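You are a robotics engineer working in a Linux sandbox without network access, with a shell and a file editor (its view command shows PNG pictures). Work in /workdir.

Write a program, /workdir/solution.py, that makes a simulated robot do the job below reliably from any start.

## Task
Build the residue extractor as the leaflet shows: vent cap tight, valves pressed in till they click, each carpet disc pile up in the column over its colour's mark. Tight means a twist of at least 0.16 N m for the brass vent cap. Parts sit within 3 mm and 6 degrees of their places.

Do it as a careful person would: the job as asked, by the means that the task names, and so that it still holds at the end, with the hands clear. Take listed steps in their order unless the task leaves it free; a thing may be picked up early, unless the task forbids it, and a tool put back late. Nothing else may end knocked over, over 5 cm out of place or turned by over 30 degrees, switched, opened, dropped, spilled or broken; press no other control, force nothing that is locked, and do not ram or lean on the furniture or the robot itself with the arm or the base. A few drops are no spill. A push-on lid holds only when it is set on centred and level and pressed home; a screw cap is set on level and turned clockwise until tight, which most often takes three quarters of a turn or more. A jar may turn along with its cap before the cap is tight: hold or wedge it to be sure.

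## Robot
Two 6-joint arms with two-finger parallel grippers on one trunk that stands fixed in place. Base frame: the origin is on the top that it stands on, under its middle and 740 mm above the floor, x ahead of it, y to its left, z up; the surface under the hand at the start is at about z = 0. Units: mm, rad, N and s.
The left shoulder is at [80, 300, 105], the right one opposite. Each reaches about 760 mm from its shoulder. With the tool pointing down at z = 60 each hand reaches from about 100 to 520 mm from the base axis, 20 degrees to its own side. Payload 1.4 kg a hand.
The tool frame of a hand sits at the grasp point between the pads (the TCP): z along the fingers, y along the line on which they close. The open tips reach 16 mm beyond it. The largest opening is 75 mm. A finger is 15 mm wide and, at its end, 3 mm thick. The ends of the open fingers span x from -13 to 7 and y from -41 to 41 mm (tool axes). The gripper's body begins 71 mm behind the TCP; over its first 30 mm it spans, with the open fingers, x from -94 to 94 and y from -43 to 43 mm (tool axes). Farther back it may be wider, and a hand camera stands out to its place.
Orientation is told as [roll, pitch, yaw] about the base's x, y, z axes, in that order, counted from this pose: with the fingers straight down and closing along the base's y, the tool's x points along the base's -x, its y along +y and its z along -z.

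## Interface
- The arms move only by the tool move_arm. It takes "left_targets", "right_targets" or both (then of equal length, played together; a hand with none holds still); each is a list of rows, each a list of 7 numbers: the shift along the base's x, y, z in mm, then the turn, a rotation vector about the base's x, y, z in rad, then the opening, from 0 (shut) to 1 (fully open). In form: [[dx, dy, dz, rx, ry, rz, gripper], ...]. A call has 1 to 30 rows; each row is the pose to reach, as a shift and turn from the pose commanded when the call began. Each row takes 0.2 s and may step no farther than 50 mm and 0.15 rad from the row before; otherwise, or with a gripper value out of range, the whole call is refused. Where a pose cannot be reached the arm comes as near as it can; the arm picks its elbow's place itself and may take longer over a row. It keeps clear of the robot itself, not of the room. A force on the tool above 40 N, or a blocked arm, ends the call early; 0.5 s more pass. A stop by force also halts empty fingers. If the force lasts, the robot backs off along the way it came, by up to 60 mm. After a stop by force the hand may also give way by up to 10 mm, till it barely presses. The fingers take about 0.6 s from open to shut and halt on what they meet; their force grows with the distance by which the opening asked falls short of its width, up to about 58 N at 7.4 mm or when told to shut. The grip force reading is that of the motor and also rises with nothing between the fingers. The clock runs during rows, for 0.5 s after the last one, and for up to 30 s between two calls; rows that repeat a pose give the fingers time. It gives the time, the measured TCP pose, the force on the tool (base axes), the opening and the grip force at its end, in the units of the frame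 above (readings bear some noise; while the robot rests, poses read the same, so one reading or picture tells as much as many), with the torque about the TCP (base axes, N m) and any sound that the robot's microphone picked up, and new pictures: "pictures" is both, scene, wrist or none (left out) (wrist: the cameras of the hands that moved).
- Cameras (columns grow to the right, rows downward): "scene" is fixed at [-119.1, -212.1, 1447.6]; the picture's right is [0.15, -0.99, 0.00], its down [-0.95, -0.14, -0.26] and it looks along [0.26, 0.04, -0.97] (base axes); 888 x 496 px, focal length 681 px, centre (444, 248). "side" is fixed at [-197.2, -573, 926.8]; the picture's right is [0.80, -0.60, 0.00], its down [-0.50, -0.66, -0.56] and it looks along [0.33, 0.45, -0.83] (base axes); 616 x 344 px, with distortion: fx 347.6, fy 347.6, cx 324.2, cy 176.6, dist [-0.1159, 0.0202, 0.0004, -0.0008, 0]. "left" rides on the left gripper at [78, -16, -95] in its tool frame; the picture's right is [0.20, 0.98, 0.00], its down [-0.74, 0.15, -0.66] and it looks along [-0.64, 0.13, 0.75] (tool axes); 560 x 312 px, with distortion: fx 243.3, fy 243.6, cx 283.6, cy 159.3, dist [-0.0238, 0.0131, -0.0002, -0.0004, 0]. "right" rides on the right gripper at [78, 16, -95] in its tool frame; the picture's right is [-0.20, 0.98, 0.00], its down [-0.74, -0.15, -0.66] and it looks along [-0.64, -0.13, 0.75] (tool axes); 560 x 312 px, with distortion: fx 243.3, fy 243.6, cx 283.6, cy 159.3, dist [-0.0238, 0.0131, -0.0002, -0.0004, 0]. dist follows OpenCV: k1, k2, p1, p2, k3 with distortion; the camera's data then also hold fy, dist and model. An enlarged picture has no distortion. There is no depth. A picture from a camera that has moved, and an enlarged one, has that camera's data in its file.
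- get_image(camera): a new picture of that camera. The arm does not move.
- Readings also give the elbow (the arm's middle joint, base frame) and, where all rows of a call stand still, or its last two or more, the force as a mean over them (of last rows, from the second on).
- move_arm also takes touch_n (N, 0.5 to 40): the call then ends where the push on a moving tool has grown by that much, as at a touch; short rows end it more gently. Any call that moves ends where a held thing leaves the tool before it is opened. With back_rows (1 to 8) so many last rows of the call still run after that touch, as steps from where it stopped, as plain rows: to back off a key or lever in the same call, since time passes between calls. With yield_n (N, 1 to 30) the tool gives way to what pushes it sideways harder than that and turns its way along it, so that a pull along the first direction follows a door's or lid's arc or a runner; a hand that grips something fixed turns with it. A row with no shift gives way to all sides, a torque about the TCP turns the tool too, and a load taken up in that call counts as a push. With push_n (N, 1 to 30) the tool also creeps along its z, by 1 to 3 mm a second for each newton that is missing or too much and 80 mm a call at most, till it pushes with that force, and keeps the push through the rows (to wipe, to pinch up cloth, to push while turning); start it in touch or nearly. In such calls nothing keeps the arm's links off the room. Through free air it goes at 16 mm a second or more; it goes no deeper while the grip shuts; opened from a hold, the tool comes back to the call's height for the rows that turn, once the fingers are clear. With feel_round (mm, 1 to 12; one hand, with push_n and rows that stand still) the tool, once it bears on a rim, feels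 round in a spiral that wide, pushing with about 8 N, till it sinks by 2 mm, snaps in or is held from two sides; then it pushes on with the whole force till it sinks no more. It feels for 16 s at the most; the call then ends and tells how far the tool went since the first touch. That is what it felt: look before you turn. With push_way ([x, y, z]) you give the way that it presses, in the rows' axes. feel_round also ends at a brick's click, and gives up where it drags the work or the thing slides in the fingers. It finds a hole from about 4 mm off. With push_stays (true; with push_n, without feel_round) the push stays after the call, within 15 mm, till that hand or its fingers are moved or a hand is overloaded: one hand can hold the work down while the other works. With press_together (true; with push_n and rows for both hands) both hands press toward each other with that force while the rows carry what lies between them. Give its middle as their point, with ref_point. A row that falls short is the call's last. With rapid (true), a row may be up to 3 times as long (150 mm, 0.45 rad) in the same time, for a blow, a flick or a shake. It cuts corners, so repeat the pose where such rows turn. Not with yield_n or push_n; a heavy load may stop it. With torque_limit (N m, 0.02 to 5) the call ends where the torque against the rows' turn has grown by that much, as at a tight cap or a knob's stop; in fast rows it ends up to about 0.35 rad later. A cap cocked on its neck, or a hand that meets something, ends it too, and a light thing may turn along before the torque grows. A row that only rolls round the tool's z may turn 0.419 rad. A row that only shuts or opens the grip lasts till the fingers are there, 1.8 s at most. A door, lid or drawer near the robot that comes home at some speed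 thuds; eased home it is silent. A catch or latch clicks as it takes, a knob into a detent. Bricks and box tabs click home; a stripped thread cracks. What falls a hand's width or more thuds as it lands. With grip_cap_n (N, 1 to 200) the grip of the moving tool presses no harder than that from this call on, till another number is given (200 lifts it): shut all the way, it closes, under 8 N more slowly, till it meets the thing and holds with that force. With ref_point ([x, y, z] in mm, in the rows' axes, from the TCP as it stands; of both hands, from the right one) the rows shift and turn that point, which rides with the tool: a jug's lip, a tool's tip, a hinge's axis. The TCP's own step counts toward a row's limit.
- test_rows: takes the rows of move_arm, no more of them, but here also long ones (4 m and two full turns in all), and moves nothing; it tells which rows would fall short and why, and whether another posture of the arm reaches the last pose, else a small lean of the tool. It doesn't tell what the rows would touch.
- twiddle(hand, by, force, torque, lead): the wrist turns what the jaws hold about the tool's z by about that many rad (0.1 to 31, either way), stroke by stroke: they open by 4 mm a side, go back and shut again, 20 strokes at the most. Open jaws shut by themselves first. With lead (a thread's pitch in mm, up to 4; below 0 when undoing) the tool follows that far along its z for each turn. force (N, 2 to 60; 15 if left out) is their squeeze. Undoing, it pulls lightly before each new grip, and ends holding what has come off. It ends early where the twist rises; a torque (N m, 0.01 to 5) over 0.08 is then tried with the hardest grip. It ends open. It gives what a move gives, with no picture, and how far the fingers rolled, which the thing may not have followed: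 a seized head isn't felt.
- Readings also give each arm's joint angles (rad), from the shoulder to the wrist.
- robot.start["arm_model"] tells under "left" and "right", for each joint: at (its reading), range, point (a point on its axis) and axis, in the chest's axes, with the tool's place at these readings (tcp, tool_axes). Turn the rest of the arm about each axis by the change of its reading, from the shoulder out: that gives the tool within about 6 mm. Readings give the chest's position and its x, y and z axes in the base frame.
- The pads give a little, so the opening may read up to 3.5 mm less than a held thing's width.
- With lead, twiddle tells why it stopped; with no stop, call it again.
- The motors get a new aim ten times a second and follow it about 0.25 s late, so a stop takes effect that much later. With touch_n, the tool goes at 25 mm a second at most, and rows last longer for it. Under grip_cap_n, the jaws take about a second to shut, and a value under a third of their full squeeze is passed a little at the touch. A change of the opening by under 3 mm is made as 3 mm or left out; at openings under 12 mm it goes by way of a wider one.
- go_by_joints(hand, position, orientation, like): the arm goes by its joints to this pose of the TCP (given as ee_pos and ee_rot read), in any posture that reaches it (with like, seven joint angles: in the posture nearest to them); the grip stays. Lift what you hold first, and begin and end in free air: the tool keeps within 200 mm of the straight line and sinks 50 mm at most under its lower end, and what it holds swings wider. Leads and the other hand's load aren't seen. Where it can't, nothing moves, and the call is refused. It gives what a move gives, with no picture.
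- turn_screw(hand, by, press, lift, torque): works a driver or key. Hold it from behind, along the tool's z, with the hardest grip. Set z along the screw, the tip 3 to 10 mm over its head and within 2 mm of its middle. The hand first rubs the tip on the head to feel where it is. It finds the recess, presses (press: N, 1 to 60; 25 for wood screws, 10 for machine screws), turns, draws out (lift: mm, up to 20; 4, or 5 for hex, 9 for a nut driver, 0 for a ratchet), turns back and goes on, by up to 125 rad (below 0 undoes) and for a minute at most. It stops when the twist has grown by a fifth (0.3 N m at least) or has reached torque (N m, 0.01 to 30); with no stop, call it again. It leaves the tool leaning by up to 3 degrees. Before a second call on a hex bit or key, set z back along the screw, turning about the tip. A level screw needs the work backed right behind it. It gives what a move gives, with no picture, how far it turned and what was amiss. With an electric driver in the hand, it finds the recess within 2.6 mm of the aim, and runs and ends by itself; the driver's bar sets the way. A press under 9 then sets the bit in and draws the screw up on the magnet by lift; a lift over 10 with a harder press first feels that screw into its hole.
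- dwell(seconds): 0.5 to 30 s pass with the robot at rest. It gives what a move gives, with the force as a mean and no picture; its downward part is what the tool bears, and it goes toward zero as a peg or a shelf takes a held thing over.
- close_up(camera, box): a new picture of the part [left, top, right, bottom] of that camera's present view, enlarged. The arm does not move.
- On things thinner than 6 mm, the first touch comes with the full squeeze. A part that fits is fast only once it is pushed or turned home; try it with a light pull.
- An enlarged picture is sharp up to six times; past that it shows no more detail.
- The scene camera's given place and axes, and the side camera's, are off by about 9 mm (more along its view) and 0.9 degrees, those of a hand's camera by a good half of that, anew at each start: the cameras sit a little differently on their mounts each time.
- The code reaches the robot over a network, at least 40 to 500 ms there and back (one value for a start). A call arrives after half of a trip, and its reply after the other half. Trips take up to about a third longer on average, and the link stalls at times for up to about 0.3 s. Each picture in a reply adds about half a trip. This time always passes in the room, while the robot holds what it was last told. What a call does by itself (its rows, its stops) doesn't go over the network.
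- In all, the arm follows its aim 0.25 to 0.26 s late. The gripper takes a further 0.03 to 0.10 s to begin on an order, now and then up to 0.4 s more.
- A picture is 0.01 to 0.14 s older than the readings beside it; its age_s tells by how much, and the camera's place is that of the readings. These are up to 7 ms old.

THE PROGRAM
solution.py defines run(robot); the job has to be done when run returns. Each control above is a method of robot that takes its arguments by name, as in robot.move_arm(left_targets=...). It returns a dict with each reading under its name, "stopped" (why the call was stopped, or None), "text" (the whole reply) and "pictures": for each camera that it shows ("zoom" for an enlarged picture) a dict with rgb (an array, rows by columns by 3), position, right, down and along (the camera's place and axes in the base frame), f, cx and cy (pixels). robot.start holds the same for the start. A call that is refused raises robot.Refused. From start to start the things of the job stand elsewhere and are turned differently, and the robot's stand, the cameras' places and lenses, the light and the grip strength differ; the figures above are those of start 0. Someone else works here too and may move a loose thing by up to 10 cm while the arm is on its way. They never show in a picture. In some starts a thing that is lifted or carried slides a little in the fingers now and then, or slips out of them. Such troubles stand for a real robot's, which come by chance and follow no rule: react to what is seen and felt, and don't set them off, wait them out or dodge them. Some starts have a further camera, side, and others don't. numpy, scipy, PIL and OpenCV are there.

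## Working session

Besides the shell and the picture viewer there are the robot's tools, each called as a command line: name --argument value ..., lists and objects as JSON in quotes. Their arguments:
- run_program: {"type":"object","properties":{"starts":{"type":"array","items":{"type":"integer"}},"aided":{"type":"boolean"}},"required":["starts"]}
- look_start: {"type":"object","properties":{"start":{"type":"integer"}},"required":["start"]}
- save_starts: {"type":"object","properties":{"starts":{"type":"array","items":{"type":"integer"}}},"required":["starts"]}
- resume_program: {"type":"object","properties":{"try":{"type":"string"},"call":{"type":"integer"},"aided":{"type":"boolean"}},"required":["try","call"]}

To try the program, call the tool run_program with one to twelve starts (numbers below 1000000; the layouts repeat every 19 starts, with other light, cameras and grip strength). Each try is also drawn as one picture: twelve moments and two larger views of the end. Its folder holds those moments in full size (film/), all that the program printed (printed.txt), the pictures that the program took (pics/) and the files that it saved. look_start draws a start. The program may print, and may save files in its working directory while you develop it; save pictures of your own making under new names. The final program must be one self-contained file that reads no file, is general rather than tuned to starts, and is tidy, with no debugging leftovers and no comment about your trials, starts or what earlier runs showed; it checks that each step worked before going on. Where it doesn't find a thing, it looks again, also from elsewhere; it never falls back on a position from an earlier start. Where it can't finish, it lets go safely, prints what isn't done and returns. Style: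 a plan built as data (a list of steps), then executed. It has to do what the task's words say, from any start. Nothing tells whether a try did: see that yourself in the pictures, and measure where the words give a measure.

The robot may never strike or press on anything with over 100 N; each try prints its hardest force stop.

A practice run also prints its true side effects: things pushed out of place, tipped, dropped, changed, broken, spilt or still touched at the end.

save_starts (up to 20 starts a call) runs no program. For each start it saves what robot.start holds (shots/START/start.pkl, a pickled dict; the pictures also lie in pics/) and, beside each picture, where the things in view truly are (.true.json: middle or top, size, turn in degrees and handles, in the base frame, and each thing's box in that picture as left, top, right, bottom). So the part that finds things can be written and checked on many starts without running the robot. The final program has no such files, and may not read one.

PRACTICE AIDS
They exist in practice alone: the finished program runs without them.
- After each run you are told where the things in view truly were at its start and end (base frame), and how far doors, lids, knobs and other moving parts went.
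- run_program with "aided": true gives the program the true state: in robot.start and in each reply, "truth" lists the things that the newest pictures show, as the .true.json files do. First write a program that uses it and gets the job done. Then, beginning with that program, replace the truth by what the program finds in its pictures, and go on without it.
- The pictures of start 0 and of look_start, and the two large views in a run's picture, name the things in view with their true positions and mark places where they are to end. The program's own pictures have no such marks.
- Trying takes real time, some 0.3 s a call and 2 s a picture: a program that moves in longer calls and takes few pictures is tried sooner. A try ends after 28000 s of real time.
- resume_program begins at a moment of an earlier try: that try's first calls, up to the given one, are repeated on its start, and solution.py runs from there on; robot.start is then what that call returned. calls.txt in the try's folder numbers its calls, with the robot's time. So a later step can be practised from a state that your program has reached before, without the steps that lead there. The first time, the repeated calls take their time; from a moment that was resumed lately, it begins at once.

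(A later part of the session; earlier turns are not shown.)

View /workdir/runs/034_start323/film.png

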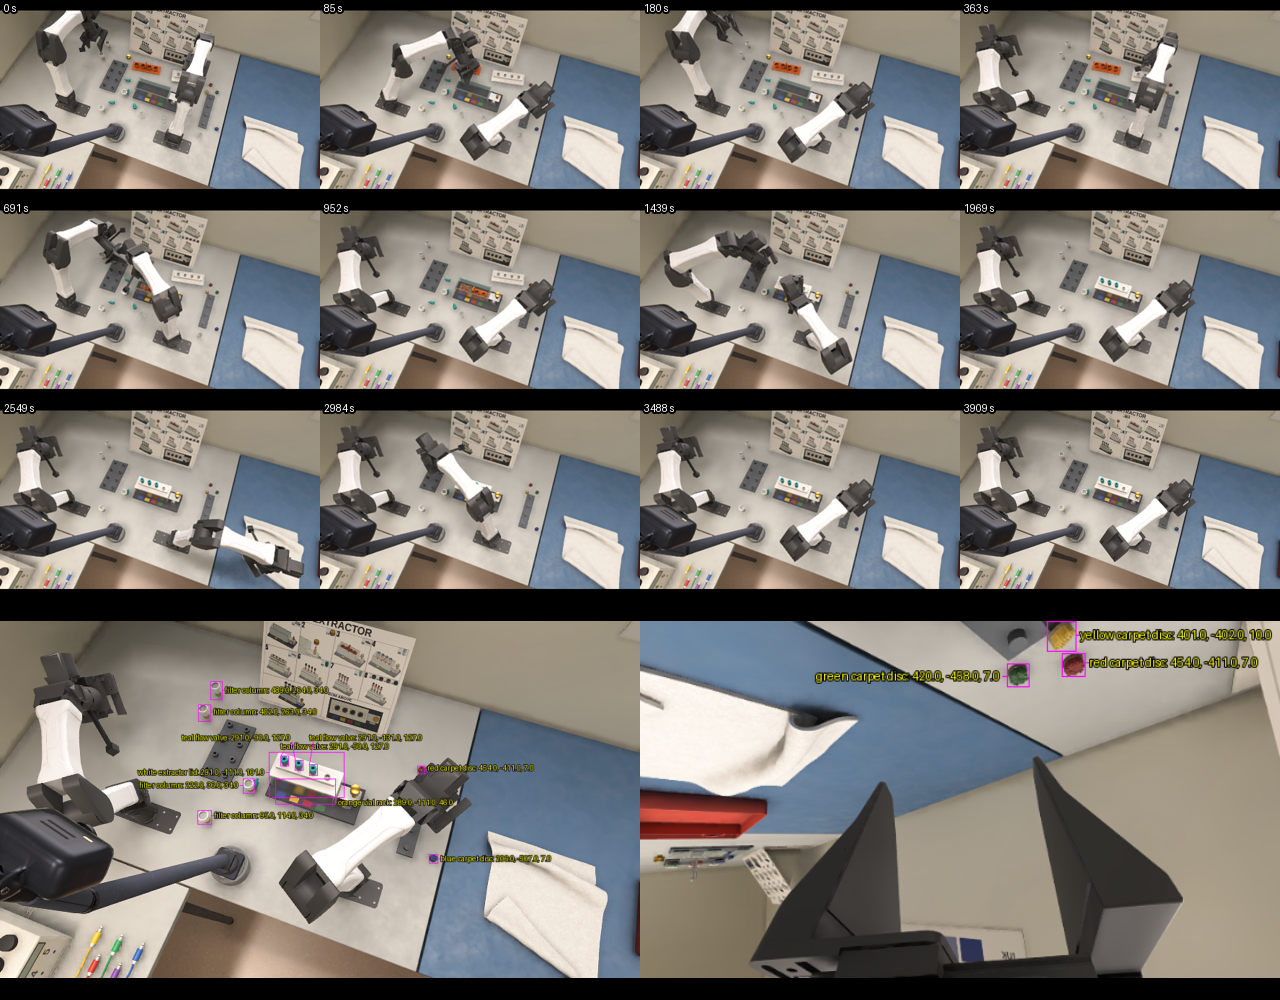

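```bash
cd /workdir; sed -n 1060,1135p runs/034_start325/out.txt | cut -c1-200; cat src/p9_cell.py
```

```text
[1280 1713s]   recheck right disc@[176,-726,6]
[1281 1713s]   confirm right disc@[176,-726,6] 0.48
[1282 1713s]       fit right disc m 0.57/0.59 n 174 sur 2 6.3px [-0.6 -1.5  2.  -0.3  0.2 -0.1]
[1284 1717s]       fit right disc m 0.62/0.64 n 311 sur 2 7.3px [-0.2 -0.8  1.4 -0.2  0.4 -0. ]
[1288 1722s]     steer [-0.8 -1.9 -1.7] [-0.1  0.3 -0.2] -> [-0.3  0.2  1. ] in 4
[1289 1724s]     pinch 20.00 of 19.50 F 11.80
[1290 1726s]   insert right <Seat> <Stance>
[1294 1742s]   face left <(12, 3)> <function> [[ 0.18 -0.3   1.7   1.34 -0.03 -0.06] [ 0.18 -0.28  1.64  1.4  -0.04 -0.06] [ 0.18 -0.31  1.72  1.32 -0.03 -0.06]] -> True
[1295 1742s]       fit right plate m 0.58/0.60 n 182 sur 1 0.9px [ 1.9  0.1  0.6  0.  -0.1 -0.1]
[1295 1742s]       fit right leaflet m 0.66/0.71 n 194 sur 2 0.6px [ 1.3  1.2 -0.4  0.   0.   0.2]
[1296 1742s]       group 4 m 0.69 n 199 sur 1 [ 1.  -0.3  0.9 -0.1  0.1  0.1]
[1296 1742s]       fit left lid m 0.68/0.68 n 204 sur 1 0.6px [ 1.   0.2  0.4 -0.  -0.1  0. ]
[1296 1742s]       fit left base m 0.68/0.78 n 143 sur 1 0.6px [-0.3 -0.3  0.5 -0.1 -0.  -0.1]
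[1296 1742s]       fit left foot m 0.83/0.84 n 42 sur 0 0.5px [-0.4 -0.   0.3 -0.   0.  -0. ]
[1296 1742s]       fit left strip m 0.63/0.65 n 53 sur 1 0.3px [ 0.   0.3 -1.1  0.1  0.1  0.1]
[1296 1742s]   watchers [right left] [0.15 0.9  0.4 ]
[1298 1742s]       fit right column m 0.61/0.62 n 248 sur 1 3.3px [-0.1  0.1  0.1 -0.2 -0.7  0. ]
[1298 1742s]       fit right disc m 0.61/0.63 n 78 sur 0 3.9px [ 0.8  0.1  0.6 -0.   0.1  0. ]
[1298 1742s]       fit left column m 0.55/0.52 n 291 sur 8 3.5px [-0.2 -0.5 -0.7 -1.5  1.   0. ]
[1298 1742s]       fit left disc m 0.67/0.69 n 64 sur 2 3.6px [-1.8 -0.2  1.7 -0.  -0.7 -0. ]
[1298 1742s]     placing disc aside 6.40 lean 1.57 depth -11.62 seen [disc column]
[1306 1754s]     steer [ 4.5  1.4 -8.7] [-0.3 -2.3  0. ] -> [0.1 0.8 0.2] in 7
[1308 1754s]       fit right column m 0.62/0.63 n 238 sur 2 5.3px [ 0.1 -0.1  1.5  0.3 -0.2 -0. ]
[1308 1754s]       fit right disc m 0.61/0.63 n 123 sur 0 6.1px [ 0.1  0.1  0.  -0.  -0.2  0. ]
[1308 1754s]       fit left column m 0.55/0.62 n 334 sur 10 4.2px [-0.  -0.5 -0.2 -1.2  0.6  0. ]
[1308 1754s]       fit left disc m 0.64/0.65 n 90 sur 1 4.3px [-0.5 -0.   0.7  0.  -0.3  0. ]
[1308 1754s]     placing disc aside 2.92 lean 1.12 depth -2.43 seen [disc column]
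[1312 1760s]     steer [1.1 1.  0.5] [-0.2  0.3 -0. ] -> [ 0.3 -0.  -0.1] in 4
[1314 1760s]       fit right column m 0.59/0.60 n 255 sur 3 5.3px [-0.4  0.6  0.9  0.3 -0.1  0.1]
[1314 1760s]       fit right disc m 0.64/0.65 n 128 sur 0 6.1px [ 0.1  0.1 -0.1  0.  -0.  -0. ]
[1314 1760s]       fit left column m 0.56/0.60 n 334 sur 7 4.2px [-0.1 -0.5 -0.3 -0.8  0.4  0. ]
[1314 1760s]       fit left disc m 0.65/0.66 n 92 sur 1 4.3px [-0.1  0.   0.4  0.  -0.2  0. ]
[1314 1760s]     placing disc aside 2.19 lean 1.68 depth -2.91 seen [disc column]
[1317 1765s]     steer [0.5 0.6 0. ] [-0.4  0.8 -0. ] -> [-0.6 -0.3  0.7] in 3
[1319 1765s]       fit right column m 0.55/0.53 n 249 sur 5 5.4px [-0.2 -1.   0.8  0.3 -0.2 -0.2]
[1319 1765s]       fit right disc m 0.64/0.65 n 128 sur 0 6.1px [-0.   0.1 -0.  -0.1  0.  -0. ]
[1319 1765s]       fit left column m 0.54/0.65 n 334 sur 10 4.2px [-0.2 -0.8 -0.6 -0.5  0.8  0. ]
[1319 1765s]       fit left disc m 0.65/0.67 n 88 sur 1 4.3px [-0.2  0.   0.4  0.  -0.2 -0. ]
[1319 1765s]     placing disc aside 1.54 lean 1.88 depth -2.23 seen [disc column]
[1321 1769s]     steer [-0.2 -1.   0.8] [-1.1  0.6 -0. ] -> [-0.1  0.2  0.4] in 2
[1323 1769s]       fit right column m 0.56/0.58 n 253 sur 1 5.3px [-0.1 -0.1  0.4  0.1 -0.2 -0. ]
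[1323 1769s]       fit right disc m 0.65/0.65 n 125 sur 0 6.1px [ 0.1  0.  -0.   0.   0.  -0. ]
[1323 1769s]       fit left column m 0.58/0.63 n 336 sur 8 4.2px [0.3 1.8 0.9 0.3 0.1 0.1]
[1323 1769s]       fit left disc m 0.65/0.67 n 91 sur 0 4.3px [-0.   0.   0.2 -0.  -0.1 -0. ]
[1323 1769s]     placing disc aside 1.61 lean 1.67 depth -2.42 seen [disc column]
[1324 1772s]     dip 22.69 got 23.21 in 1
[1326 1772s]       fit right column m 0.60/0.61 n 259 sur 4 4.9px [-1.2  0.9  1.2  0.5 -0.  -0. ]
[1326 1772s]   MISTAKEN disc@[289,-253,200]
[1326 1772s]       fit right disc m 0.47/0.64 WIDE n 80 sur 2 5.5px [-0.   0.2  0.2  2.  -5.4 -0.1]
[1326 1772s]       fit left column m 0.66/0.66 n 322 sur 6 4.2px [0.3 1.5 0.8 0.2 0.1 0.1]
[1326 1772s]       fit left disc m 0.68/0.67 n 23 sur 0 4.3px [ 0.1 -0.1  0.5  0.  -0.4 -0. ]
[1326 1772s]     placing disc aside 0.45 lean 5.40 depth 2.30 seen [disc column]
[1326 1772s]   enter right [right left] <Seat> -> True
[1330 1777s]       fit right column m 0.61/0.67 n 380 sur 10 4.5px [ 0.6  0.1 -0.2  0.7 -0.5 -0.3]
[1330 1777s]   MISTAKEN disc@[288,-254,198]
[1330 1777s]       fit right disc m 0.47/0.64 WIDE n 81 sur 1 5.0px [-2.7  0.   0.1  5.7 -0.1  0.2]
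[1330 1777s]       fit left column m 0.56/0.60 n 351 sur 9 4.2px [ 0.  -0.4 -0.4 -0.6  0.2  0. ]
[1330 1777s]       NOFIT left disc m 0.18/0.45 n 73 sur 2 4.3px [ 0.1  0.2 -1.6 -1.6 -1.6 -0. ]
[1330 1777s]     placing disc aside 0.54 lean 31.00 depth 4.66 seen [disc column]
[1330 1777s]   visit [ 287.57 -253.71  197.56] [[-114.24  -16.95   76.89] [ 48.55 291.56 127.08] [-111.16  -16.42  104.87]] <function>
[1334 1791s]   face right <(5, 3)> <function> -> True
[1334 1791s]   inspect right
[1335 1791s]       fit right base m 0.61/0.60 n 170 sur 0 0.7px [ 0.5  0.1  0.3 -0.  -0.   0.1]
[1335 1791s]       fit right lid m 0.73/0.71 n 243 sur 1 0.8px [-0.   0.4  0.3 -0.  -0.1  0.1]
[1335 1791s]       fit right leaflet m 0.62/0.72 n 201 sur 6 0.4px [ 0.8 -1.5 -3.2  0.1  0.3 -0.1]
[1336 1791s]       fit right valve m 0.61/0.68 n 128 sur 7 3.9px [ 0.1  0.2  0.4  1.1  0.  -0.1]
[1336 1791s]       fit right column m 0.70/0.74 n 345 sur 8 4.1px [ 0.4 -0.1 -0.2  0.  -0.6  0. ]
[1336 1791s]       fit right disc m 0.47/0.38 n 35 sur 2 4.4px [-0.1  0.6 -3.   0.3  0.9 -0. ]
[1336 1791s]     placing disc aside 1.69 lean 30.76 depth 7.65 seen [disc column valve]
[1336 1791s]   visit [ 287.35 -253.13  194.72] [[ 48.55 291.56 127.08] [-111.16  -16.42  104.87] [-194.83   67.98  158.53]] <function>
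[1342 1807s]   TROUBLE the right arm did not get where it was sent
[1342 1807s] ===== put the blue disc into its column cpu 148.40
[1342 1807s]   recover 0
[1343 1808s]   back_off left
[1344 1809s]   back_off right
[1347 1821s]   visit [ 287.35 -253.13  194.72] [[ 48.55 291.56 127.08] [-111.16  -16.42  104.87] [-194.83   67.98  158.53]] <function>
# -------------------------------------------------------------- the work cell

LEAST_MERIT = {"vial": 0.33, "base": 0.36, "plate": 0.36, "strip": 0.45, "lid": 0.35}
DOUBT = np.array([4.0, 4.0, 4.0, 0.04, 0.04, 0.04])
ON_TABLE = [3, 3, 0.25, 0.015, 0.015, 0.08]
IN_FINGERS = [1.2, 0.4, 1.2, 0.015, 0.05, 0.015]
IN_CUP = [0.7, 0.7, 1.0, 0.1, 0.1, 0.01]


class Thing(Node):
    """A part or a fixture on the table, and the directions from which it has been seen."""

    def __init__(self, estimator, kind, pose, sigmas):
        self.kind, self.sights, self.misses, self.visits, self.pile = kind, [], 0, 0, None
        super().__init__(estimator, pose, sigmas, None, self.shape.middle)

    @property
    def shape(self):
        return SHAPES[self.kind]

    @property
    def solids(self):
        return self.shape.solids.moved(self.pose)

    @property
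    def points(self):
        return carry(self.pose, self.shape.balls[:, :3])

    @property
    def small(self):
        return self.kind in RESTING_TILTS

    @property
    def held(self):
        return isinstance(self.parent, Wrist)

    @property
    def wobbly(self):
        """Whether it is a column that stands loose on its tip, and falls at the least touch."""
        return self.kind == "column" and not self.parent and self.pose[2, 2] > 0.9

    @property
    def rivals(self):
        """Poses that are easily mistaken for its own: a loose lid or rack one station on,
        a disc that has swung round between the fingers, or one that is wedged aslant in its cup."""
        if self.kind in ("lid", "rack") and not isinstance(self.parent, Thing):
            return [self.pose @ frame((shift, 0, 0)) for shift in (-PITCH, PITCH)]
        if self.kind != "disc" or not self.parent:
            return []
        if self.held:
            return [nudged(self.pose, np.r_[0, 0, 0, self.parent.pose[:3, 1] * angle], carry(self.pose, UP * 10))
                    for angle in (-0.6, -0.4, -0.2, 0.2, 0.4, 0.6)]
        wedged = frame((2, 0, CUP_RIM - 4.6)) @ turn(1, -0.46)
        return [self.parent.pose @ turn(2, angle) @ wedged for angle in np.arange(8) * np.pi / 4]

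    @property
    def confirmed(self):
        """Whether it was put where it is, or has been seen from two sides, once from near by."""
        return bool(self.parent) or any(angle_between(a, b) > 0.3 and min(norm(a), norm(b)) < 560
                                        for a, b in itertools.combinations(self.sights, 2))

    @property
    def suspect(self):
        """Whether it may be an illusion, since two looks from near by have not borne it out."""
        return self.visits >= 2 and not self.confirmed


class Cell:
    """The robot, its cameras and what is known of the things around it."""

    def __init__(self, robot):
        self.robot, self.filter, self.room, self.sounds, self.clock = robot, Filter(), Room(), "", 0.0
        self.things = [Thing(self.filter, "foot", frame(arm_root(side) * [1, 1, 0]), [0.6] * 3 + [0.003] * 3)
                       for side in SIDES.values()]
        self.hands = [Hand(self, name) for name in SIDES]
        self.lenses = {hand.name: hand.lens for hand in self.hands}
        self.fixed = [name for name in ("scene", "side") if name in robot.start["pictures"]]
        for name in self.fixed:
            picture = robot.start["pictures"][name]
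            self.lenses[name] = View(picture, Node(self.filter, camera_pose(picture), [7, 7, 10] + [0.012] * 3))
        for lens in self.lenses.values():
            lens.camera.white = table_white(lens, self.blockers(lens))
        for hand in self.hands:
            balls = np.vstack([arm_balls(hand.side, hand.joints, hand.opening), np.r_[arm_root(hand.side), 200]])
            self.room.widen(balls, balls[:, 3])
            hand.take_aim()

    def other(self, hand):
        return self.hands[1 - self.hands.index(hand)]

    def all_of(self, *kinds):
        return [thing for thing in self.things if thing.kind in kinds]

    def call(self, name, **arguments):
        try:
            reply = getattr(self.robot, name)(**arguments)
        except self.robot.Refused as refusal:
            raise Trouble(f"{name} was refused: {refusal}") from None
        self.sounds += "".join(line for line in reply["text"].splitlines() if line.startswith("heard"))
        self.clock = reply.get("time_s", self.clock)
        for hand in self.hands:
            if hand.name + "_ee_pos" in reply:
                hand.read(reply)
        return reply

    def heard_click(self):
        return bool(re.search("snap|click", self.sounds))

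    def picture(self, name, box=None):
        if box is None:
            return View(self.call("get_image", camera=name)["pictures"][name], self.lenses[name].camera)
        reply = self.call("close_up", camera=name, box=[float(edge) for edge in box])
        return View(reply["pictures"]["zoom"], self.lenses[name].camera)

    def zoom(self, name, points, margin=0.0):
        """A picture enlarged to hold the points and a margin (mm) around them."""
        lens = self.lenses[name]
        pixels = np.clip(lens.project(points)[0], 0, lens.size)
        pad = margin * lens.scale(np.mean(points, 0))
        share = np.clip(((np.ptp(pixels, axis=0) + 2 * pad) / lens.size).max(), 0.18, 1)
        half = lens.size * share / 2
        middle = np.clip((pixels.min(0) + pixels.max(0)) / 2, half, lens.size - half)
        box = np.clip(np.r_[middle - half, middle + half], 0, np.tile(lens.size, 2))
        return self.picture(name, box if share < 0.85 else None)

    def blockers(self, view, but=(), slack=0.0):
        """The solids that may stand between a camera and some things."""
        groups = [STAND.pick(STAND.heights(view.eye[None]).max(0)[:, 0] > 100).grown(slack / 2)]
        groups += [thing.solids.grown(0.3) for thing in self.things if thing not in but]
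        for hand in self.hands:
            if hand.camera is view.camera:
                groups += [hand.fingers_at(hand.pose), ball_solids(link_balls(joint_frames(hand.side, hand.joints))[:9])]
            else:
                groups.append(hand.solids_at(hand.joints).grown(slack))
        return Solids.join(groups)

    def share_in_sight(self, view, thing):
        """How much of a thing's outline a view has in sight."""
        whole = Trace(view, thing.shape, thing.pose, NOTHING, 2.0, 100, cropped=False)
        seen = view.inside(whole.pixels) & ~self.blockers(view, [thing]).hide(whole.points, view.eye)
        return seen.sum() / max(len(whole), 20)

    def fit(self, view, thing, doubt=0.0, start=None):
        prior = self.filter.relation(thing, view.camera, thing.centre)[1] + np.diag(np.square(doubt * DOUBT))
        return fit_shape(view, thing.shape, thing.pose if start is None else start, prior, self.blockers(view, [thing]))

    def mistaken(self, view, thing, merit):
        """Moves a thing to a rival pose if it fits clearly better there."""
        fits = [(self.fit(view, thing, 1.0, start), start) for start in thing.rivals] if merit < 0.62 else []
        fits = [(fit.merit, start) for fit, start in fits if fit.count >= 50 and fit.merit > max(merit + 0.1, 0.5)]
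        if fits:
            sigmas = IN_FINGERS if thing.held else IN_CUP if thing.parent else ON_TABLE
            thing.put(max(fits, key=lambda item: item[0])[1], sigmas, thing.parent)
        return bool(fits)

    def convinces(self, view, thing, fit, least):
        if fit.merit < max(least, LEAST_MERIT.get(thing.kind, 0.4)) or fit.surprise > 45:
            return False
        if thing.kind == "disc":
            return fit.count >= 15 and all(colour_checks(view, thing.shape, fit.pose, self.blockers(view, [thing])))
        return fit.count >= 25

    def overrules(self, view, thing, wide, near):
        """Whether a wider search has found a thing clearly better, and elsewhere in the picture."""
        if (wide.merit < max(near.merit + (0.15 if near.merit > 0.5 else 0.07), 0.44)
                or thing.held and thing.small and not view.camera.parent):
            return False
        blockers = self.blockers(view, [thing])
        if thing.kind in COLOURFUL and not all(colour_checks(view, thing.shape, wide.pose, blockers)):
            return False
        apart = Trace(view, thing.shape, wide.pose, blockers).offset(near.pose @ inverse(wide.pose))
        return ((thing.small or wide.weakest > 0.35 and wide.count >= 60)
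                and (apart > 0.7 or near.merit < 0.4 < wide.merit - 0.2))

    def observe(self, view, thing, least=0.0):
        """Fits a thing in a view. A convincing fit goes into the filter, and its merit is returned.
        If a wider search overrules it, the filter was too sure of itself."""
        near, wide = self.fit(view, thing), self.fit(view, thing, 1.0)
        if self.mistaken(view, thing, max(near.merit, wide.merit)):
            near = wide = self.fit(view, thing, 1.0)
        fit = wide if self.overrules(view, thing, wide, near) else near
        if not self.convinces(view, thing, fit, least if wide.merit < least else 0.0):
            return 0.0
        if fit is wide:
            self.filter.loosen(thing.slot, np.minimum(thing.sigmas, DOUBT))
            if view.camera.parent:
                view.camera.parent.loosen()
        self.filter.absorb(thing, view.camera, thing.shape, fit)
        thing.sights = thing.sights[-12:] + [view.eye - thing.centre]
        return fit.merit

    def take_bearings(self, view):
        """Corrects a camera by the large things in its view: all at once, then the clearest first."""
        shares = {thing: self.share_in_sight(view, thing) for thing in self.things
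                  if not thing.small and not thing.held}
        order = sorted((thing for thing in shares if shares[thing] > 0.3),
                       key=lambda thing: (thing.kind in ("foot", "strip", "leaflet"), -shares[thing]))
        if len(order) > 1:
            group, anchor = Group(order), order[0]
            prior = self.filter.relation(anchor, view.camera, carry(anchor.pose, group.middle))[1]
            if np.trace(prior[:3, :3]) > 16:
                fit = fit_shape(view, group, anchor.pose, 1.5 * prior, self.blockers(view, order), 5)
                if fit.merit > 0.25 and fit.count > 50:
                    self.filter.absorb(anchor, view.camera, group, fit, 3.0)
        return [thing for thing in order if self.observe(view, thing)]

    def find_fingers(self, hand, view):
        """Corrects the mount of a hand's camera by where it sees the fingers."""
        shape = finger_shape(round(hand.opening, 1))
        prior = self.filter.relation(hand.wrist, hand.camera, carry(hand.pose, shape.middle))[1]
        fit = fit_shape(view, shape, hand.pose, prior, NOTHING)
        if fit.support > 0.6:
            self.filter.absorb(hand.wrist, hand.camera, shape, fit)

    def travel(self, hand, goal, opening=None, ceiling=0.0):
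        """Takes the arm through free air to the given joint angles, the slower the less room there is."""
        width, load = hand.opening if hand.load else max(hand.opening, opening or 0), hand.load_balls
        space = Space(self, hand, ceiling=ceiling)
        way, _ = space.route(hand.joints, goal, width, load)
        if way is None:
            raise Trouble(f"no free path for the {hand.name} arm")
        path = [hand.joints]
        for joints in way:
            steps, index = spaced(path[-1], joints, 0.0275), -1
            room = [space.gaps(step, width, load)[[0, 3, 4]].min() for step in steps]
            while index < len(steps) - 2:
                stride = int(np.clip((min(room[max(0, index - 3):index + 9]) + 3) / 6, 1, 4))
                index = min(index + stride, len(steps) - 2)
                path.append(steps[index])
            path.append(joints)
        hand.expect(goal)
        hand.take_aim()
        if opening is not None:
            hand.grip = opening
        hand.glide(path[1:] or [goal])

    def parking(self, hand, swivel=None):
        """The folded posture that is turned outward as far as asked, or else till it is well clear
        of the extractor as that will stand; in either case no farther than the walls allow."""
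        def balls(angle):
            return arm_balls(hand.side, folded(hand.side * angle), FULL_OPENING)

        if swivel is None:
            towers = [TOWER.moved(base.pose) for base in self.all_of("base")]
            swivel = next((angle for angle in np.arange(PARKED, 1.35, 0.1)
                           if all(tower.clearance(balls(angle), 99) > 55 for tower in towers)), PARKED)
        return folded(hand.side * next((angle for angle in np.arange(swivel, -0.6, -0.1)
                                        if self.room.clearance(balls(angle)) > 25), -0.5))

    def park(self, hand, swivel=None):
        """Folds an arm away; if it cannot be, the other one goes out of its way first."""
        goal, other = self.parking(hand, swivel), self.other(hand)
        if np.abs(hand.joints - goal).max() > 0.11:
            try:
                self.travel(hand, goal, ceiling=PARTS_HEIGHT)
            except Trouble:
                self.travel(other, self.parking(other), ceiling=PARTS_HEIGHT)
                self.travel(hand, goal, ceiling=PARTS_HEIGHT)

    def face(self, hand, targets, preference=from_above, postures=()):
        """Takes a hand to where its camera sees most of some points, and tells whether it could."""
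        space, point = Space(self, hand, ceiling=PARTS_HEIGHT, postures=postures), targets.mean(0)
        other = self.other(hand)
        screens = Solids.join([STAND, other.solids_at([*postures, other.joints][0])] + [
            thing.solids for thing in self.things if not thing.small or norm(thing.centre[:2] - point[:2]) > 25])
        joints, eyes, costs = vantages(hand, point)
        costs = costs + preference(joints, (eyes - point) / norm(eyes - point, axis=1, keepdims=True))
        found = []
        for index in np.argsort(costs)[:400]:
            if costs[index] == math.inf or len(found) > 2 and costs[index] > sorted(found)[2][0]:
                break
            hidden = screens.hide(targets + unit(eyes[index] - point) * 3, eyes[index]).mean()
            if hidden < 0.7 and space.clearance(joints[index], FULL_OPENING) > 20:
                found.append((costs[index] + 3 * hidden, index))
        for _, index in sorted(found)[:3]:
            if Space(self, hand, ceiling=PARTS_HEIGHT).route(hand.joints, joints[index], FULL_OPENING)[1] > 4:
                with hand.trying(tool_pose(hand.side, joints[index])):
                    self.travel(hand, joints[index], FULL_OPENING, PARTS_HEIGHT)
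                return True
        return False
```

```bash
cd /workdir; cat src/p13_fit.py src/p14_plan.py
```

```text
# ---------------------------------------------------------------- assembling

HOVER, NEAR = 14.0, 3.0
USUAL_PUSH, HARDEST_PUSH = 22.0, 32.0
CAP_TWIST, CAP_SQUEEZE, MOST_STROKES = 0.26, 38, 20
MOST_LEAN = {"rack": 0.035, "lid": 0.035, "valve": 0.2, "disc": 0.2}


@dataclass(frozen=True)
class Seat:
    """Where a part goes: in at a point of the part in another seat, or of the base.

    The fingers let go at one depth under that point, and the part sits within a range of depths.
    """
    kind: str
    on: "Seat"
    entry: tuple
    let_go: float
    depths: tuple
    snaps: bool = False
    pile: str = None

    def rests_on(self, other):
        return self == other or bool(self.on) and self.on.rests_on(other)


class Fitter:
    """Puts the parts into their seats and fastens them."""

    def __init__(self, scout):
        self.scout, self.cell, self.porter = scout, scout.cell, Porter(scout)
        self.filled, self.fastened, self.strays = {}, set(), {}
        self.entering, self.doubted = None, None

    def supports(self, seat):
        """The things under a seat, from the base upward."""
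        return self.supports(seat.on) + [self.filled[seat.on]] if seat.on else self.cell.all_of("base")

    def entry(self, seat, depth=0.0):
        return self.supports(seat)[-1].pose @ frame(np.subtract(seat.entry, UP * depth))

    def placing(self, seat, thing):
        """How far a part is off the middle of its seat's mouth, how much it leans, and how deep it is in."""
        local = inverse(turned_like(seat.kind, self.entry(seat), thing.pose)) @ thing.pose
        at_mouth = carry(local, UP * np.clip(-local[2, 3], 0, 12))
        return norm(at_mouth[:2]), norm(rotation_vector(local[:3, :3])), -local[2, 3]

    def sits(self, seat, thing, depths):
        aside, lean, depth = self.placing(seat, thing)
        return aside < 2.5 and lean < MOST_LEAN.get(thing.kind, 0.1) and depths[0] < depth < depths[1]

    def vacate(self, seat):
        for other in [other for other in self.filled if other.rests_on(seat)]:
            thing = self.filled.pop(other)
            self.fastened.discard(other)
            if other != seat:
                self.lose(other, thing)

    def candidates(self, seat):
        """The parts that could go into a seat; one that sits badly in it comes first."""
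        things = self.cell.all_of(seat.kind)
        if seat.pile:
            names = name_piles([thing.pile for thing in things])
            things = [thing for thing, name in zip(things, names) if name == seat.pile]
        things = [thing for thing in things if thing not in self.filled.values()]
        return [thing for thing in things if thing.parent] or things

    def audit(self):
        """Looks, from the top down, whether the parts under a doubted seat still sit.
        A part that has left the fingers on its way into a seat is looked for there first."""
        while self.doubted in self.filled and not self.verify(self.doubted, self.filled[self.doubted]):
            self.vacate(self.doubted)
            self.doubted = self.doubted.on
        if self.entering and self.entering.on in (None, *self.filled):
            self.recall(self.entering)
        self.entering, self.doubted = None, None

    def recall(self, seat):
        """Supposes a part to be in its seat after all, if it was lost sight of there and is not on the table."""
        thing = self.strays.pop(seat, None)
        if thing in self.scout.lost:
            self.scout.lost.remove(thing)
            self.cell.things.append(thing)
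            self.suppose(seat, thing, np.mean(seat.depths))

    def suppose(self, seat, thing, depth, play=math.inf):
        sigmas = [0.5, 0.5, 3, 0.04, 0.04, 0.01] if thing.small else [1, 1, 3, 0.015, 0.015, 0.01]
        thing.put(self.entry(seat, depth), np.minimum(sigmas, play), self.supports(seat)[-1])

    def lose(self, seat, thing):
        if thing in self.cell.things:
            self.scout.forget(thing)
            self.strays[seat] = thing

    def install(self, seat):
        """Makes one trip toward getting a part into a seat."""
        self.recall(seat)
        if not self.candidates(seat):
            self.scout.complete()
        things = self.candidates(seat)
        if not things:
            raise Trouble(f"no {seat.kind} was found")
        if things[0].parent and self.verify(seat, things[0]):
            self.filled[seat] = things[0]
        if seat in self.filled or things[0] not in self.cell.things:
            return
        for hand in self.cell.hands:
            if any(norm((thing.centre - arm_root(hand.side))[:2]) < 150 for thing in things):
                self.cell.park(self.cell.other(hand))
        trip = Relay(self.cell, things, partial(self.berth_at, seat)).first_trip() or self.clearing_trip(things)
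        with trip.hand.trying(trip.take.tool):
            self.porter.pick(trip)
        with trip.hand.trying(trip.put.tool):
            if trip.final:
                self.insert(trip.hand, seat, trip.put)
            else:
                self.porter.set_down(trip.hand, trip.put)

    def berth_at(self, seat, space, grips):
        """The ways to hold a part in its seat. The best have the wrist over it and its foot in sight."""
        poses = equivalents(seat.kind, self.entry(seat, seat.let_go))
        in_tank = max(0.0, carry(self.supports(seat)[0].pose, UP * TANK_RIM)[2] - self.entry(seat)[2, 3])
        prices = [[(3.0 if seat.snaps else 0.6) * max(0.0, (grip.lever / 240) ** 2 - 0.35)
                   + 3.0 * (seat.snaps and grip.lean > 1.6) + 0.5 * max(0.0, 4.5 - grip.tips)]
                  for grip in grips]
        return Berth(space, grips, poses, prices, seat.let_go + HOVER + in_tank, (5.0, 2.5),
                     push=USUAL_PUSH * seat.snaps, fine=True)

    def clearing_trip(self, things):
        """A trip that takes a neighbour away from parts that cannot be got at."""
        def gap(other):
            return min(other.solids.clearance(carry_balls(thing.pose, thing.shape.balls), 90)
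                       for thing in things if thing is not other)

        others = [other for other in self.cell.all_of(*HOLDS) if not other.parent and [other] != things]
        for other in sorted(others, key=gap)[:4]:
            trip = gap(other) < 90 and Relay(self.cell, [other], away=[thing.centre for thing in things]).first_trip()
            if trip:
                return trip
        for thing in things:
            self.scout.doubt(thing.centre, 40)
        raise Trouble(f"no way was found to bring a {things[0].kind} to its place")

    def watchers(self, hand, seat, stance, sights):
        """Brings the free hand's camera to look at a seat from the side, if it can from a new one;
        names the cameras to use."""
        cell, helper, entry = self.cell, self.cell.other(hand), self.entry(seat)
        own = unit(hand.camera.pose[:3, 3] - entry[:3, 3])
        rim = hand.load.shape.balls[hand.load.shape.balls[:, 2] < 10, :3]
        targets = carry(entry, rim[::1 + len(rim) // 16] + UP * NEAR)
        tool = turned_like(seat.kind, self.entry(seat, -NEAR), hand.load.pose) @ inverse(hand.load.local)

        def preference(joints, ways):
            return 4 * (ways @ own) ** 2 + sum(5 * (ways @ sight) ** 4 for sight in sights)

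        postures = [solve_joints(hand.side, tool), hand.joints, solve_joints(hand.side, stance.tool)]
        postures = [joints for joints in postures if np.isfinite(joints).all()]
        names = [hand.name, helper.name] if cell.face(helper, targets, preference, postures) else [hand.name, *cell.fixed]
        sights.append(unit(cell.lenses[names[1]].eye - entry[:3, 3]))
        for name in names:
            cell.take_bearings(cell.picture(name))
        return names

    def look_at(self, names, seat, thing, margin=12.0):
        """Fits a part and what it goes into in enlarged pictures, and returns what was seen."""
        points = np.vstack([thing.points, carry(self.entry(seat), [(16, 16, 0), (-16, -16, 0), (0, 0, -14)])])
        supports = self.supports(seat)
        return self.porter.look(names, [*supports[-2 if supports[-1].small else -1:], thing], points, margin)

    def look_afresh(self, hand, names, seat, thing, slide):
        """Looks at a part after it has touched its seat, which may have bent the arm and shifted it."""
        self.cell.filter.loosen(thing.slot, np.multiply(SLIDE, slide))
        hand.wrist.loosen()
        self.look_at(names, seat, thing, 16)
        return self.placing(seat, thing)

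    def insert(self, hand, seat, stance):
        """Carries the load to its seat, steers it in under two cameras' eyes, and lets go."""
        cell, porter, thing, support = self.cell, self.porter, hand.load, self.supports(seat)[-1]
        porter.bring(hand, stance)
        cell.filter.loosen(support.slot, np.multiply(support.sigmas, 0.3 if support.parent else 0))
        sights = []
        names = self.watchers(hand, seat, stance, sights)
        self.check_load(hand, names, seat, stance)
        self.entering, self.strays[seat] = seat, thing
        if self.placing(seat, thing)[2] < -2 * HOVER:
            porter.move_load(hand, self.entry(seat, -HOVER))
        for guess in (0, 0, 1.3, -1.3, 2.5, -2.5):
            if self.line_up(hand, names, seat, guess) and self.enter(hand, names, seat):
                break
            hand.take_aim()
            rise = 2 * NEAR + max(0.0, self.placing(seat, thing)[2])
            porter.move_load(hand, shifted(thing.pose, UP * rise), free=False)
            self.look_afresh(hand, names, seat, thing, 1.0)
            names = self.watchers(hand, seat, stance, sights)
            self.look_at(names, seat, thing)
            self.check_grip(hand, seat, stance)
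        else:
            raise Trouble(f"the {seat.kind} would not go in")
        if seat.let_go > 5 and not seat.snaps:
            porter.move_load(hand, self.entry(seat, seat.let_go), free=False)
        porter.let_go(hand, stance)
        self.entering = None
        self.leave(hand, names, seat, thing, stance)

    def leave(self, hand, names, seat, thing, stance):
        """Draws the open hand off a part in its seat and, unless it has clicked, looks whether it sits."""
        clicked = seat in self.fastened
        if clicked:
            self.suppose(seat, thing, seat.let_go, 0.5)
            self.filled[seat] = thing
        else:
            self.suppose(seat, thing, np.mean(seat.depths))
            self.filled.pop(seat, None)
        self.porter.withdraw(hand, max(stance.rise, 25))
        if not clicked and not self.verify(seat, thing, names):
            raise Trouble(f"the {seat.kind} does not sit right")
        self.filled[seat] = thing

    def check_load(self, hand, names, seat, stance):
        """Checks that the right part is in the hand, and that its seat is there."""
        thing, support = hand.load, self.supports(seat)[-1]
        seen = self.look_at(names, seat, thing, 25)
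        if not {support, thing} <= seen:
            for each in self.cell.hands:
                each.wrist.loosen()
            self.cell.filter.loosen(thing.slot, np.multiply(SLIDE, 2))
            seen |= self.look_at(names, seat, thing, 50)
        if support not in seen:
            self.doubted = seat.on
            raise Trouble(f"the {support.kind} was not seen under the {seat.kind}")
        if thing not in seen:
            raise Trouble(f"the {seat.kind} has shifted in the fingers")
        if seat.pile:
            self.scout.note_pile(self.cell.zoom(hand.name, thing.points, 40), thing)
            if thing not in self.candidates(seat):
                raise Trouble(f"the disc in the hand is not the {seat.pile} one")
        self.check_grip(hand, seat, stance)

    def check_grip(self, hand, seat, stance):
        """Checks that there is room for the hand as it now holds its load."""
        thing = hand.load
        goal = turned_like(seat.kind, self.entry(seat, seat.let_go), thing.pose)
        space = Space(self.cell, hand, postures=[self.cell.parking(self.cell.other(hand))])
        if crowding(space, replace(stance, tool=goal @ inverse(thing.local), rise=seat.let_go + NEAR), -0.5) == math.inf:
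            raise Trouble(f"the {seat.kind} has slid too far in the fingers")

    def shoulder_swing(self, hand):
        """The twist of the load's foot for each mm that the shoulder alone raises it."""
        twist = joint_twists(hand.side, hand.joints, hand.load.pose[:3, 3])[:, 1]
        return twist / twist[2], 1 / twist[2]

    def line_up(self, hand, names, seat, guess):
        """Steers the load to just over its seat, from where the shoulder alone can lower it in, and tells
        whether it got there. The guess (mm) shifts that place in the direction that is least well seen."""
        thing, swing_up, stuck = hand.load, self.shoulder_swing(hand)[0], 0
        spread = self.cell.filter.relation(thing, self.supports(seat)[-1], thing.pose[:3, 3])[1][:2, :2]
        vague = np.linalg.eigh(spread)[1][:, 1]
        offset = swing_up * NEAR + np.r_[vague * math.copysign(1, vague @ [1, 0.3]) * guess, np.zeros(4)]

        def miss():
            entry, foot = turned_like(seat.kind, self.entry(seat), thing.pose), thing.pose[:3, 3]
            return foot, twist_between(thing.pose, nudged(entry, offset, entry[:3, 3]), foot)

        tolerances = (0.35, 0.35, 1.3, 0.03, 0.03, 0.1) if thing.small else (0.35, 0.35, 1.3, 0.01, 0.01, 0.004)
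        scales = (np.eye(6) - np.outer(swing_up - np.eye(6)[2], np.eye(6)[2])) / np.c_[tolerances].T
        for _ in range(6):
            stuck += not hand.steer(miss, scales)
            self.look_at(names, seat, thing)
            if stuck == 3 or np.abs(scales @ miss()[1]).max() < 1.4:
                break
        return np.abs(scales @ miss()[1]).max() < 5

    def enter(self, hand, names, seat):
        """Lowers the load into the mouth of its seat, pushes it on if it has to snap in, and tells whether it is in."""
        thing = hand.load
        tips = Grip(inverse(thing.local), hand.load_width).tips
        drop = np.clip(tips, 2.0, min(seat.let_go + 1, 5.0)) - self.placing(seat, thing)[2]
        hand.dip(-max(drop, 1.0) * self.shoulder_swing(hand)[1])
        aside, lean, depth = self.look_afresh(hand, names, seat, thing, 0.5)
        if seat.snaps and depth > 0.3 and aside < 2.5 and lean < 0.15:
            if self.bear_down(hand, thing):
                self.fastened.add(seat)
                return True
            aside, lean, depth = self.look_afresh(hand, names, seat, thing, 1.0)
        return (depth > np.clip(tips - 2.5, 0.6, 2.0) and aside < min(3.5, 0.7 + 0.8 * depth)
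                and lean < 1.2 * MOST_LEAN.get(thing.kind, 0.1))

    def bear_down(self, hand, thing):
        """Pushes a gripped part straight down with growing force, and tells whether it clicked.
        The push ends early if the part goes down too easily or off to the side."""
        cell, start, shift, force = self.cell, hand.pose, np.zeros(3), 0.0
        foot, cell.sounds = carry(inverse(start), thing.pose[:3, 3]), ""
        give = joint_twists(hand.side, hand.joints, start[:3, 3])[:3] @ hand.bias(hand.joints, UP, foot)
        with suppress(Trouble):
            while force < HARDEST_PUSH and shift[2] > -8 - 0.8 * force and norm(shift[:2]) < 10:
                clicked, force = cell.heard_click(), force + min(3.0, 20 / norm(give))
                goal = solve_joints(hand.side, shifted(start, UP * (shift[2] - 1)))
                hand.glide([goal], hold=2, free=False, force=-UP * force, point=foot, relax=False)
                shift = carry(hand.pose, foot) - carry(start, foot)
                if clicked:
                    break
        hand.take_aim()
        return cell.heard_click()

    def press_home(self, seat):
        """Takes a fresh grip on a valve that stands in its port, and pushes till it clicks."""
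        cell, porter, thing, grips = self.cell, self.porter, self.filled[seat], grips_of(seat.kind)
        options = []
        for hand in cell.hands:
            berth = self.berth_at(seat, Space(cell, hand, [thing], postures=[cell.parking(cell.other(hand))]), grips)
            options += [(berth.stance(index).cost + grips[index].cost, hand, grips[index], berth.stance(index))
                        for index in np.argsort(berth.costs)[:12]]
        cost, hand, grip, stance = min(options, key=lambda option: option[0])
        if cost == math.inf:
            raise Trouble(f"no hand can press the {seat.kind}")
        with hand.trying(stance.tool):
            porter.reach(hand, thing, grip, stance)
            porter.pinch(hand, thing, grip, SQUEEZES[seat.kind])
            if self.bear_down(hand, thing):
                self.fastened.add(seat)
            hand.set_fingers(stance.opening)
            self.leave(hand, [hand.name], seat, thing, stance)
            if self.placing(seat, thing)[2] < seat.let_go - 0.6:
                raise Trouble(f"the {seat.kind} has not clicked")
        self.fastened.add(seat)

    def verify(self, seat, thing, names=(), depths=None):
        """Looks, if need be from other sides, whether a part sits in its seat.
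        One that has sat there and cannot come out is trusted if it does not show."""
        cell, seen = self.cell, False
        firm = seat in self.filled and (not thing.small or seat.snaps and seat in self.fastened)
        for attempt in range(3 if names else 2):
            if attempt or not names:
                hand = self.scout.visit(thing.centre, thing.sights[-3:], from_aside if seat.pile else from_above)
                names = [hand.name] if hand else cell.fixed
                cell.filter.loosen(thing.slot, [0.5, 0.5, 2, 0.02, 0.02, 0.005])
            if thing in self.look_at(names, seat, thing, 20):
                seen = True
                if self.sits(seat, thing, depths or seat.depths):
                    return True
        if not seen and not firm:
            self.lose(seat, thing)
        return firm and not seen

    def best_stroke(self, cap):
        """The hand, grip and turns of the cap (clockwise) for the longest stroke with little lean."""
        cell, best = self.cell, (-math.inf, None, None, None)
        angles = np.arange(0, -4 * np.pi, -np.pi / 24)
        spins = np.array([turn(2, angle) for angle in angles])
        for grip, hand in itertools.product(sorted(grips_of("cap"), key=lambda grip: grip.lean), cell.hands):
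            penalty = 2 * grip.lean + grip.cost
            if grip.lean > 1 or 3.3 - penalty < best[0]:
                continue
            space = Space(cell, hand, [cap], postures=[cell.parking(cell.other(hand))])
            tools = frame(cap.pose[:3, 3]) @ spins @ grip.pose
            joints, above = (solve_joints(hand.side, shifted(tools, UP * height)) for height in (0, 25))
            good = (joint_room(joints) > 0.2) & (joint_room(above) > 0.05)
            good[good] = [space.clearance(each, grip.width + 14) > 3 for each in joints[good]]
            for first in np.flatnonzero(good[:48]):
                count = min(26, int(np.argmin(np.r_[good[first:], False])))
                score = count * np.pi / 24 - penalty - posture_cost(hand, joints[first:first + count]).mean()
                if count > 4 and score > best[0]:
                    best = (score, hand, grip, spins[first:first + count])
        if not best[1]:
            raise Trouble("no hand can turn the cap")
        return best[1:]

    def screw_tight(self, seat):
        """Turns the cap stroke by stroke, till two strokes in a row end at the wanted twist."""
        cell, porter, cap = self.cell, self.porter, self.filled[seat]
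        hand, grip, spins = self.best_stroke(cap)
        start = frame(cap.pose[:3, 3]) @ spins[0]
        stance = Stance(0.0, start @ grip.pose, start, 25.0, grip.width + 14)
        porter.reach(hand, cap, grip, stance)
        stops = []
        while stops[-2:] != [True, True]:
            if len(stops) * len(spins) > 26 * MOST_STROKES:
                raise Trouble("the cap does not get tight")
            porter.pinch(hand, cap, grip, CAP_SQUEEZE)
            path = solve_joints(hand.side, frame(cap.pose[:3, 3]) @ spins @ grip.pose)
            stops.append(self.stroke(hand, path))
            hand.set_fingers(stance.opening)
            cell.filter.loosen(cap.slot, [0.1, 0.1, 1.0, 0.01, 0.01, 0])
            hand.glide(path[np.argmin(norm(path - hand.joints, axis=1))::-1])
            self.look_at([hand.name], seat, cap, 25)
            porter.centre_on(hand, cap, grip, start)
        porter.withdraw(hand, stance.rise)
        if not self.verify(seat, cap, [hand.name], (9.3, 13)):
            if cap not in cell.things or not self.sits(seat, cap, seat.depths):
                self.vacate(seat)
            raise Trouble("the cap is not screwed down")
        self.fastened.add(seat)

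    @staticmethod
    def stroke(hand, path):
        """One clockwise stroke under a light push; tells whether the twist has ended it."""
        try:
            hand.glide(path[1:], hold=2, free=False, force=-3 * UP, torque_limit=CAP_TWIST)
        except Trouble as trouble:
            if "torque grew" not in str(trouble):
                raise
            hand.take_aim()
            return True
        return False
# ------------------------------------------------------------------- the job

MOST_TROUBLES, MOST_TRIES, MOST_SECONDS = 30, 12, 4000


@dataclass(frozen=True)
class Step:
    """A skill of the fitter, to be used on a seat till it is filled or, for fastening, fast."""
    title: str
    skill: object
    seat: Seat

    def is_done(self, fitter):
        return self.seat in (fitter.filled if self.skill is Fitter.install else fitter.fastened)


def make_plan(marks):
    """The leaflet's steps in their order, for the colours that are marked at the stations."""
    cap = Seat("cap", None, STUB, 9, (5, 13))
    rack = Seat("rack", None, (0, 0, TANK_RIM), TANK_RIM - DECK + 1, (70, 74.5))
    vials = [Seat("vial", rack, (x, 0, RACK_RIM), 15, (19, 24)) for x in STATIONS]
    lid = Seat("lid", None, (0, 0, TANK_RIM), LID_LIP + 1, (5, 10))
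    valves = [Seat("valve", lid, (x, 0, PORT_TOP), VALVE_SPIGOT, (1.5, 13), snaps=True) for x in STATIONS]
    columns = [Seat("column", valve, (0, 0, VALVE_TOP), 13, (11.5, 16.5)) for valve in valves]
    discs = [Seat("disc", column, (0, 0, CUP_RIM), 3.5, (7.4, 11), pile=mark) for column, mark in zip(columns, marks)]
    plan = [Step("set the vent cap on", Fitter.install, cap), Step("screw the vent cap tight", Fitter.screw_tight, cap),
            Step("put the rack into the tank", Fitter.install, rack)]
    plan += [Step(f"put vial {n} into the rack", Fitter.install, vial) for n, vial in enumerate(vials, 1)]
    plan += [Step("put the lid on", Fitter.install, lid)]
    for n, valve in enumerate(valves, 1):
        plan += [Step(f"set valve {n} into its port", Fitter.install, valve),
                 Step(f"press valve {n} in till it clicks", Fitter.press_home, valve)]
    plan += [Step(f"put column {n} into its valve", Fitter.install, column) for n, column in enumerate(columns, 1)]
    return plan + [Step(f"put the {disc.pile} disc into its column", Fitter.install, disc) for disc in discs]


class Job:
    """Works through the plan, and after any trouble tidies up, looks again and goes on."""

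    def __init__(self, robot):
        self.cell = Cell(robot)
        self.scout = Scout(self.cell)
        self.fitter = Fitter(self.scout)
        self.plan, self.tries, self.troubles, self.untidy = [], {}, 0, 0

    def open_steps(self):
        return [step for step in self.plan if not step.is_done(self.fitter)]

    def advance(self):
        """Does the next thing that is due, and tells whether there is any sense in going on."""
        if self.untidy:
            self.fitter.porter.recover(self.untidy - 1)
            self.untidy = 0
        if not self.plan:
            self.scout.survey()
            self.plan = make_plan(self.scout.read_marks())
        self.fitter.audit()
        if self.scout.unsettled:
            self.scout.complete()
        step = next(iter(self.open_steps()), None)
        self.tries[step] = self.tries.get(step, 0) + 1
        if step is None or self.tries[step] > MOST_TRIES:
            return False
        step.skill(self.fitter, step.seat)
        return True

    def work(self):
        while self.troubles < MOST_TROUBLES and self.cell.clock < MOST_SECONDS:
            try:
                if not self.advance():
                    break
            except Trouble as trouble:
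                print("Trouble:", trouble)
                self.troubles, self.untidy = self.troubles + 1, self.untidy + 1

    def finish(self):
        """Empties the hands, parks the arms and says what is left undone."""
        for failures in range(5):
            with suppress(Trouble):
                self.fitter.porter.recover(failures)
                break
        left = [step.title for step in self.open_steps()] if self.plan else ["the whole job"]
        print("Not done: " + "; ".join(left) if left else "The extractor is built.")


def run(robot):
    job = Job(robot)
    try:
        job.work()
    finally:
        job.finish()
```

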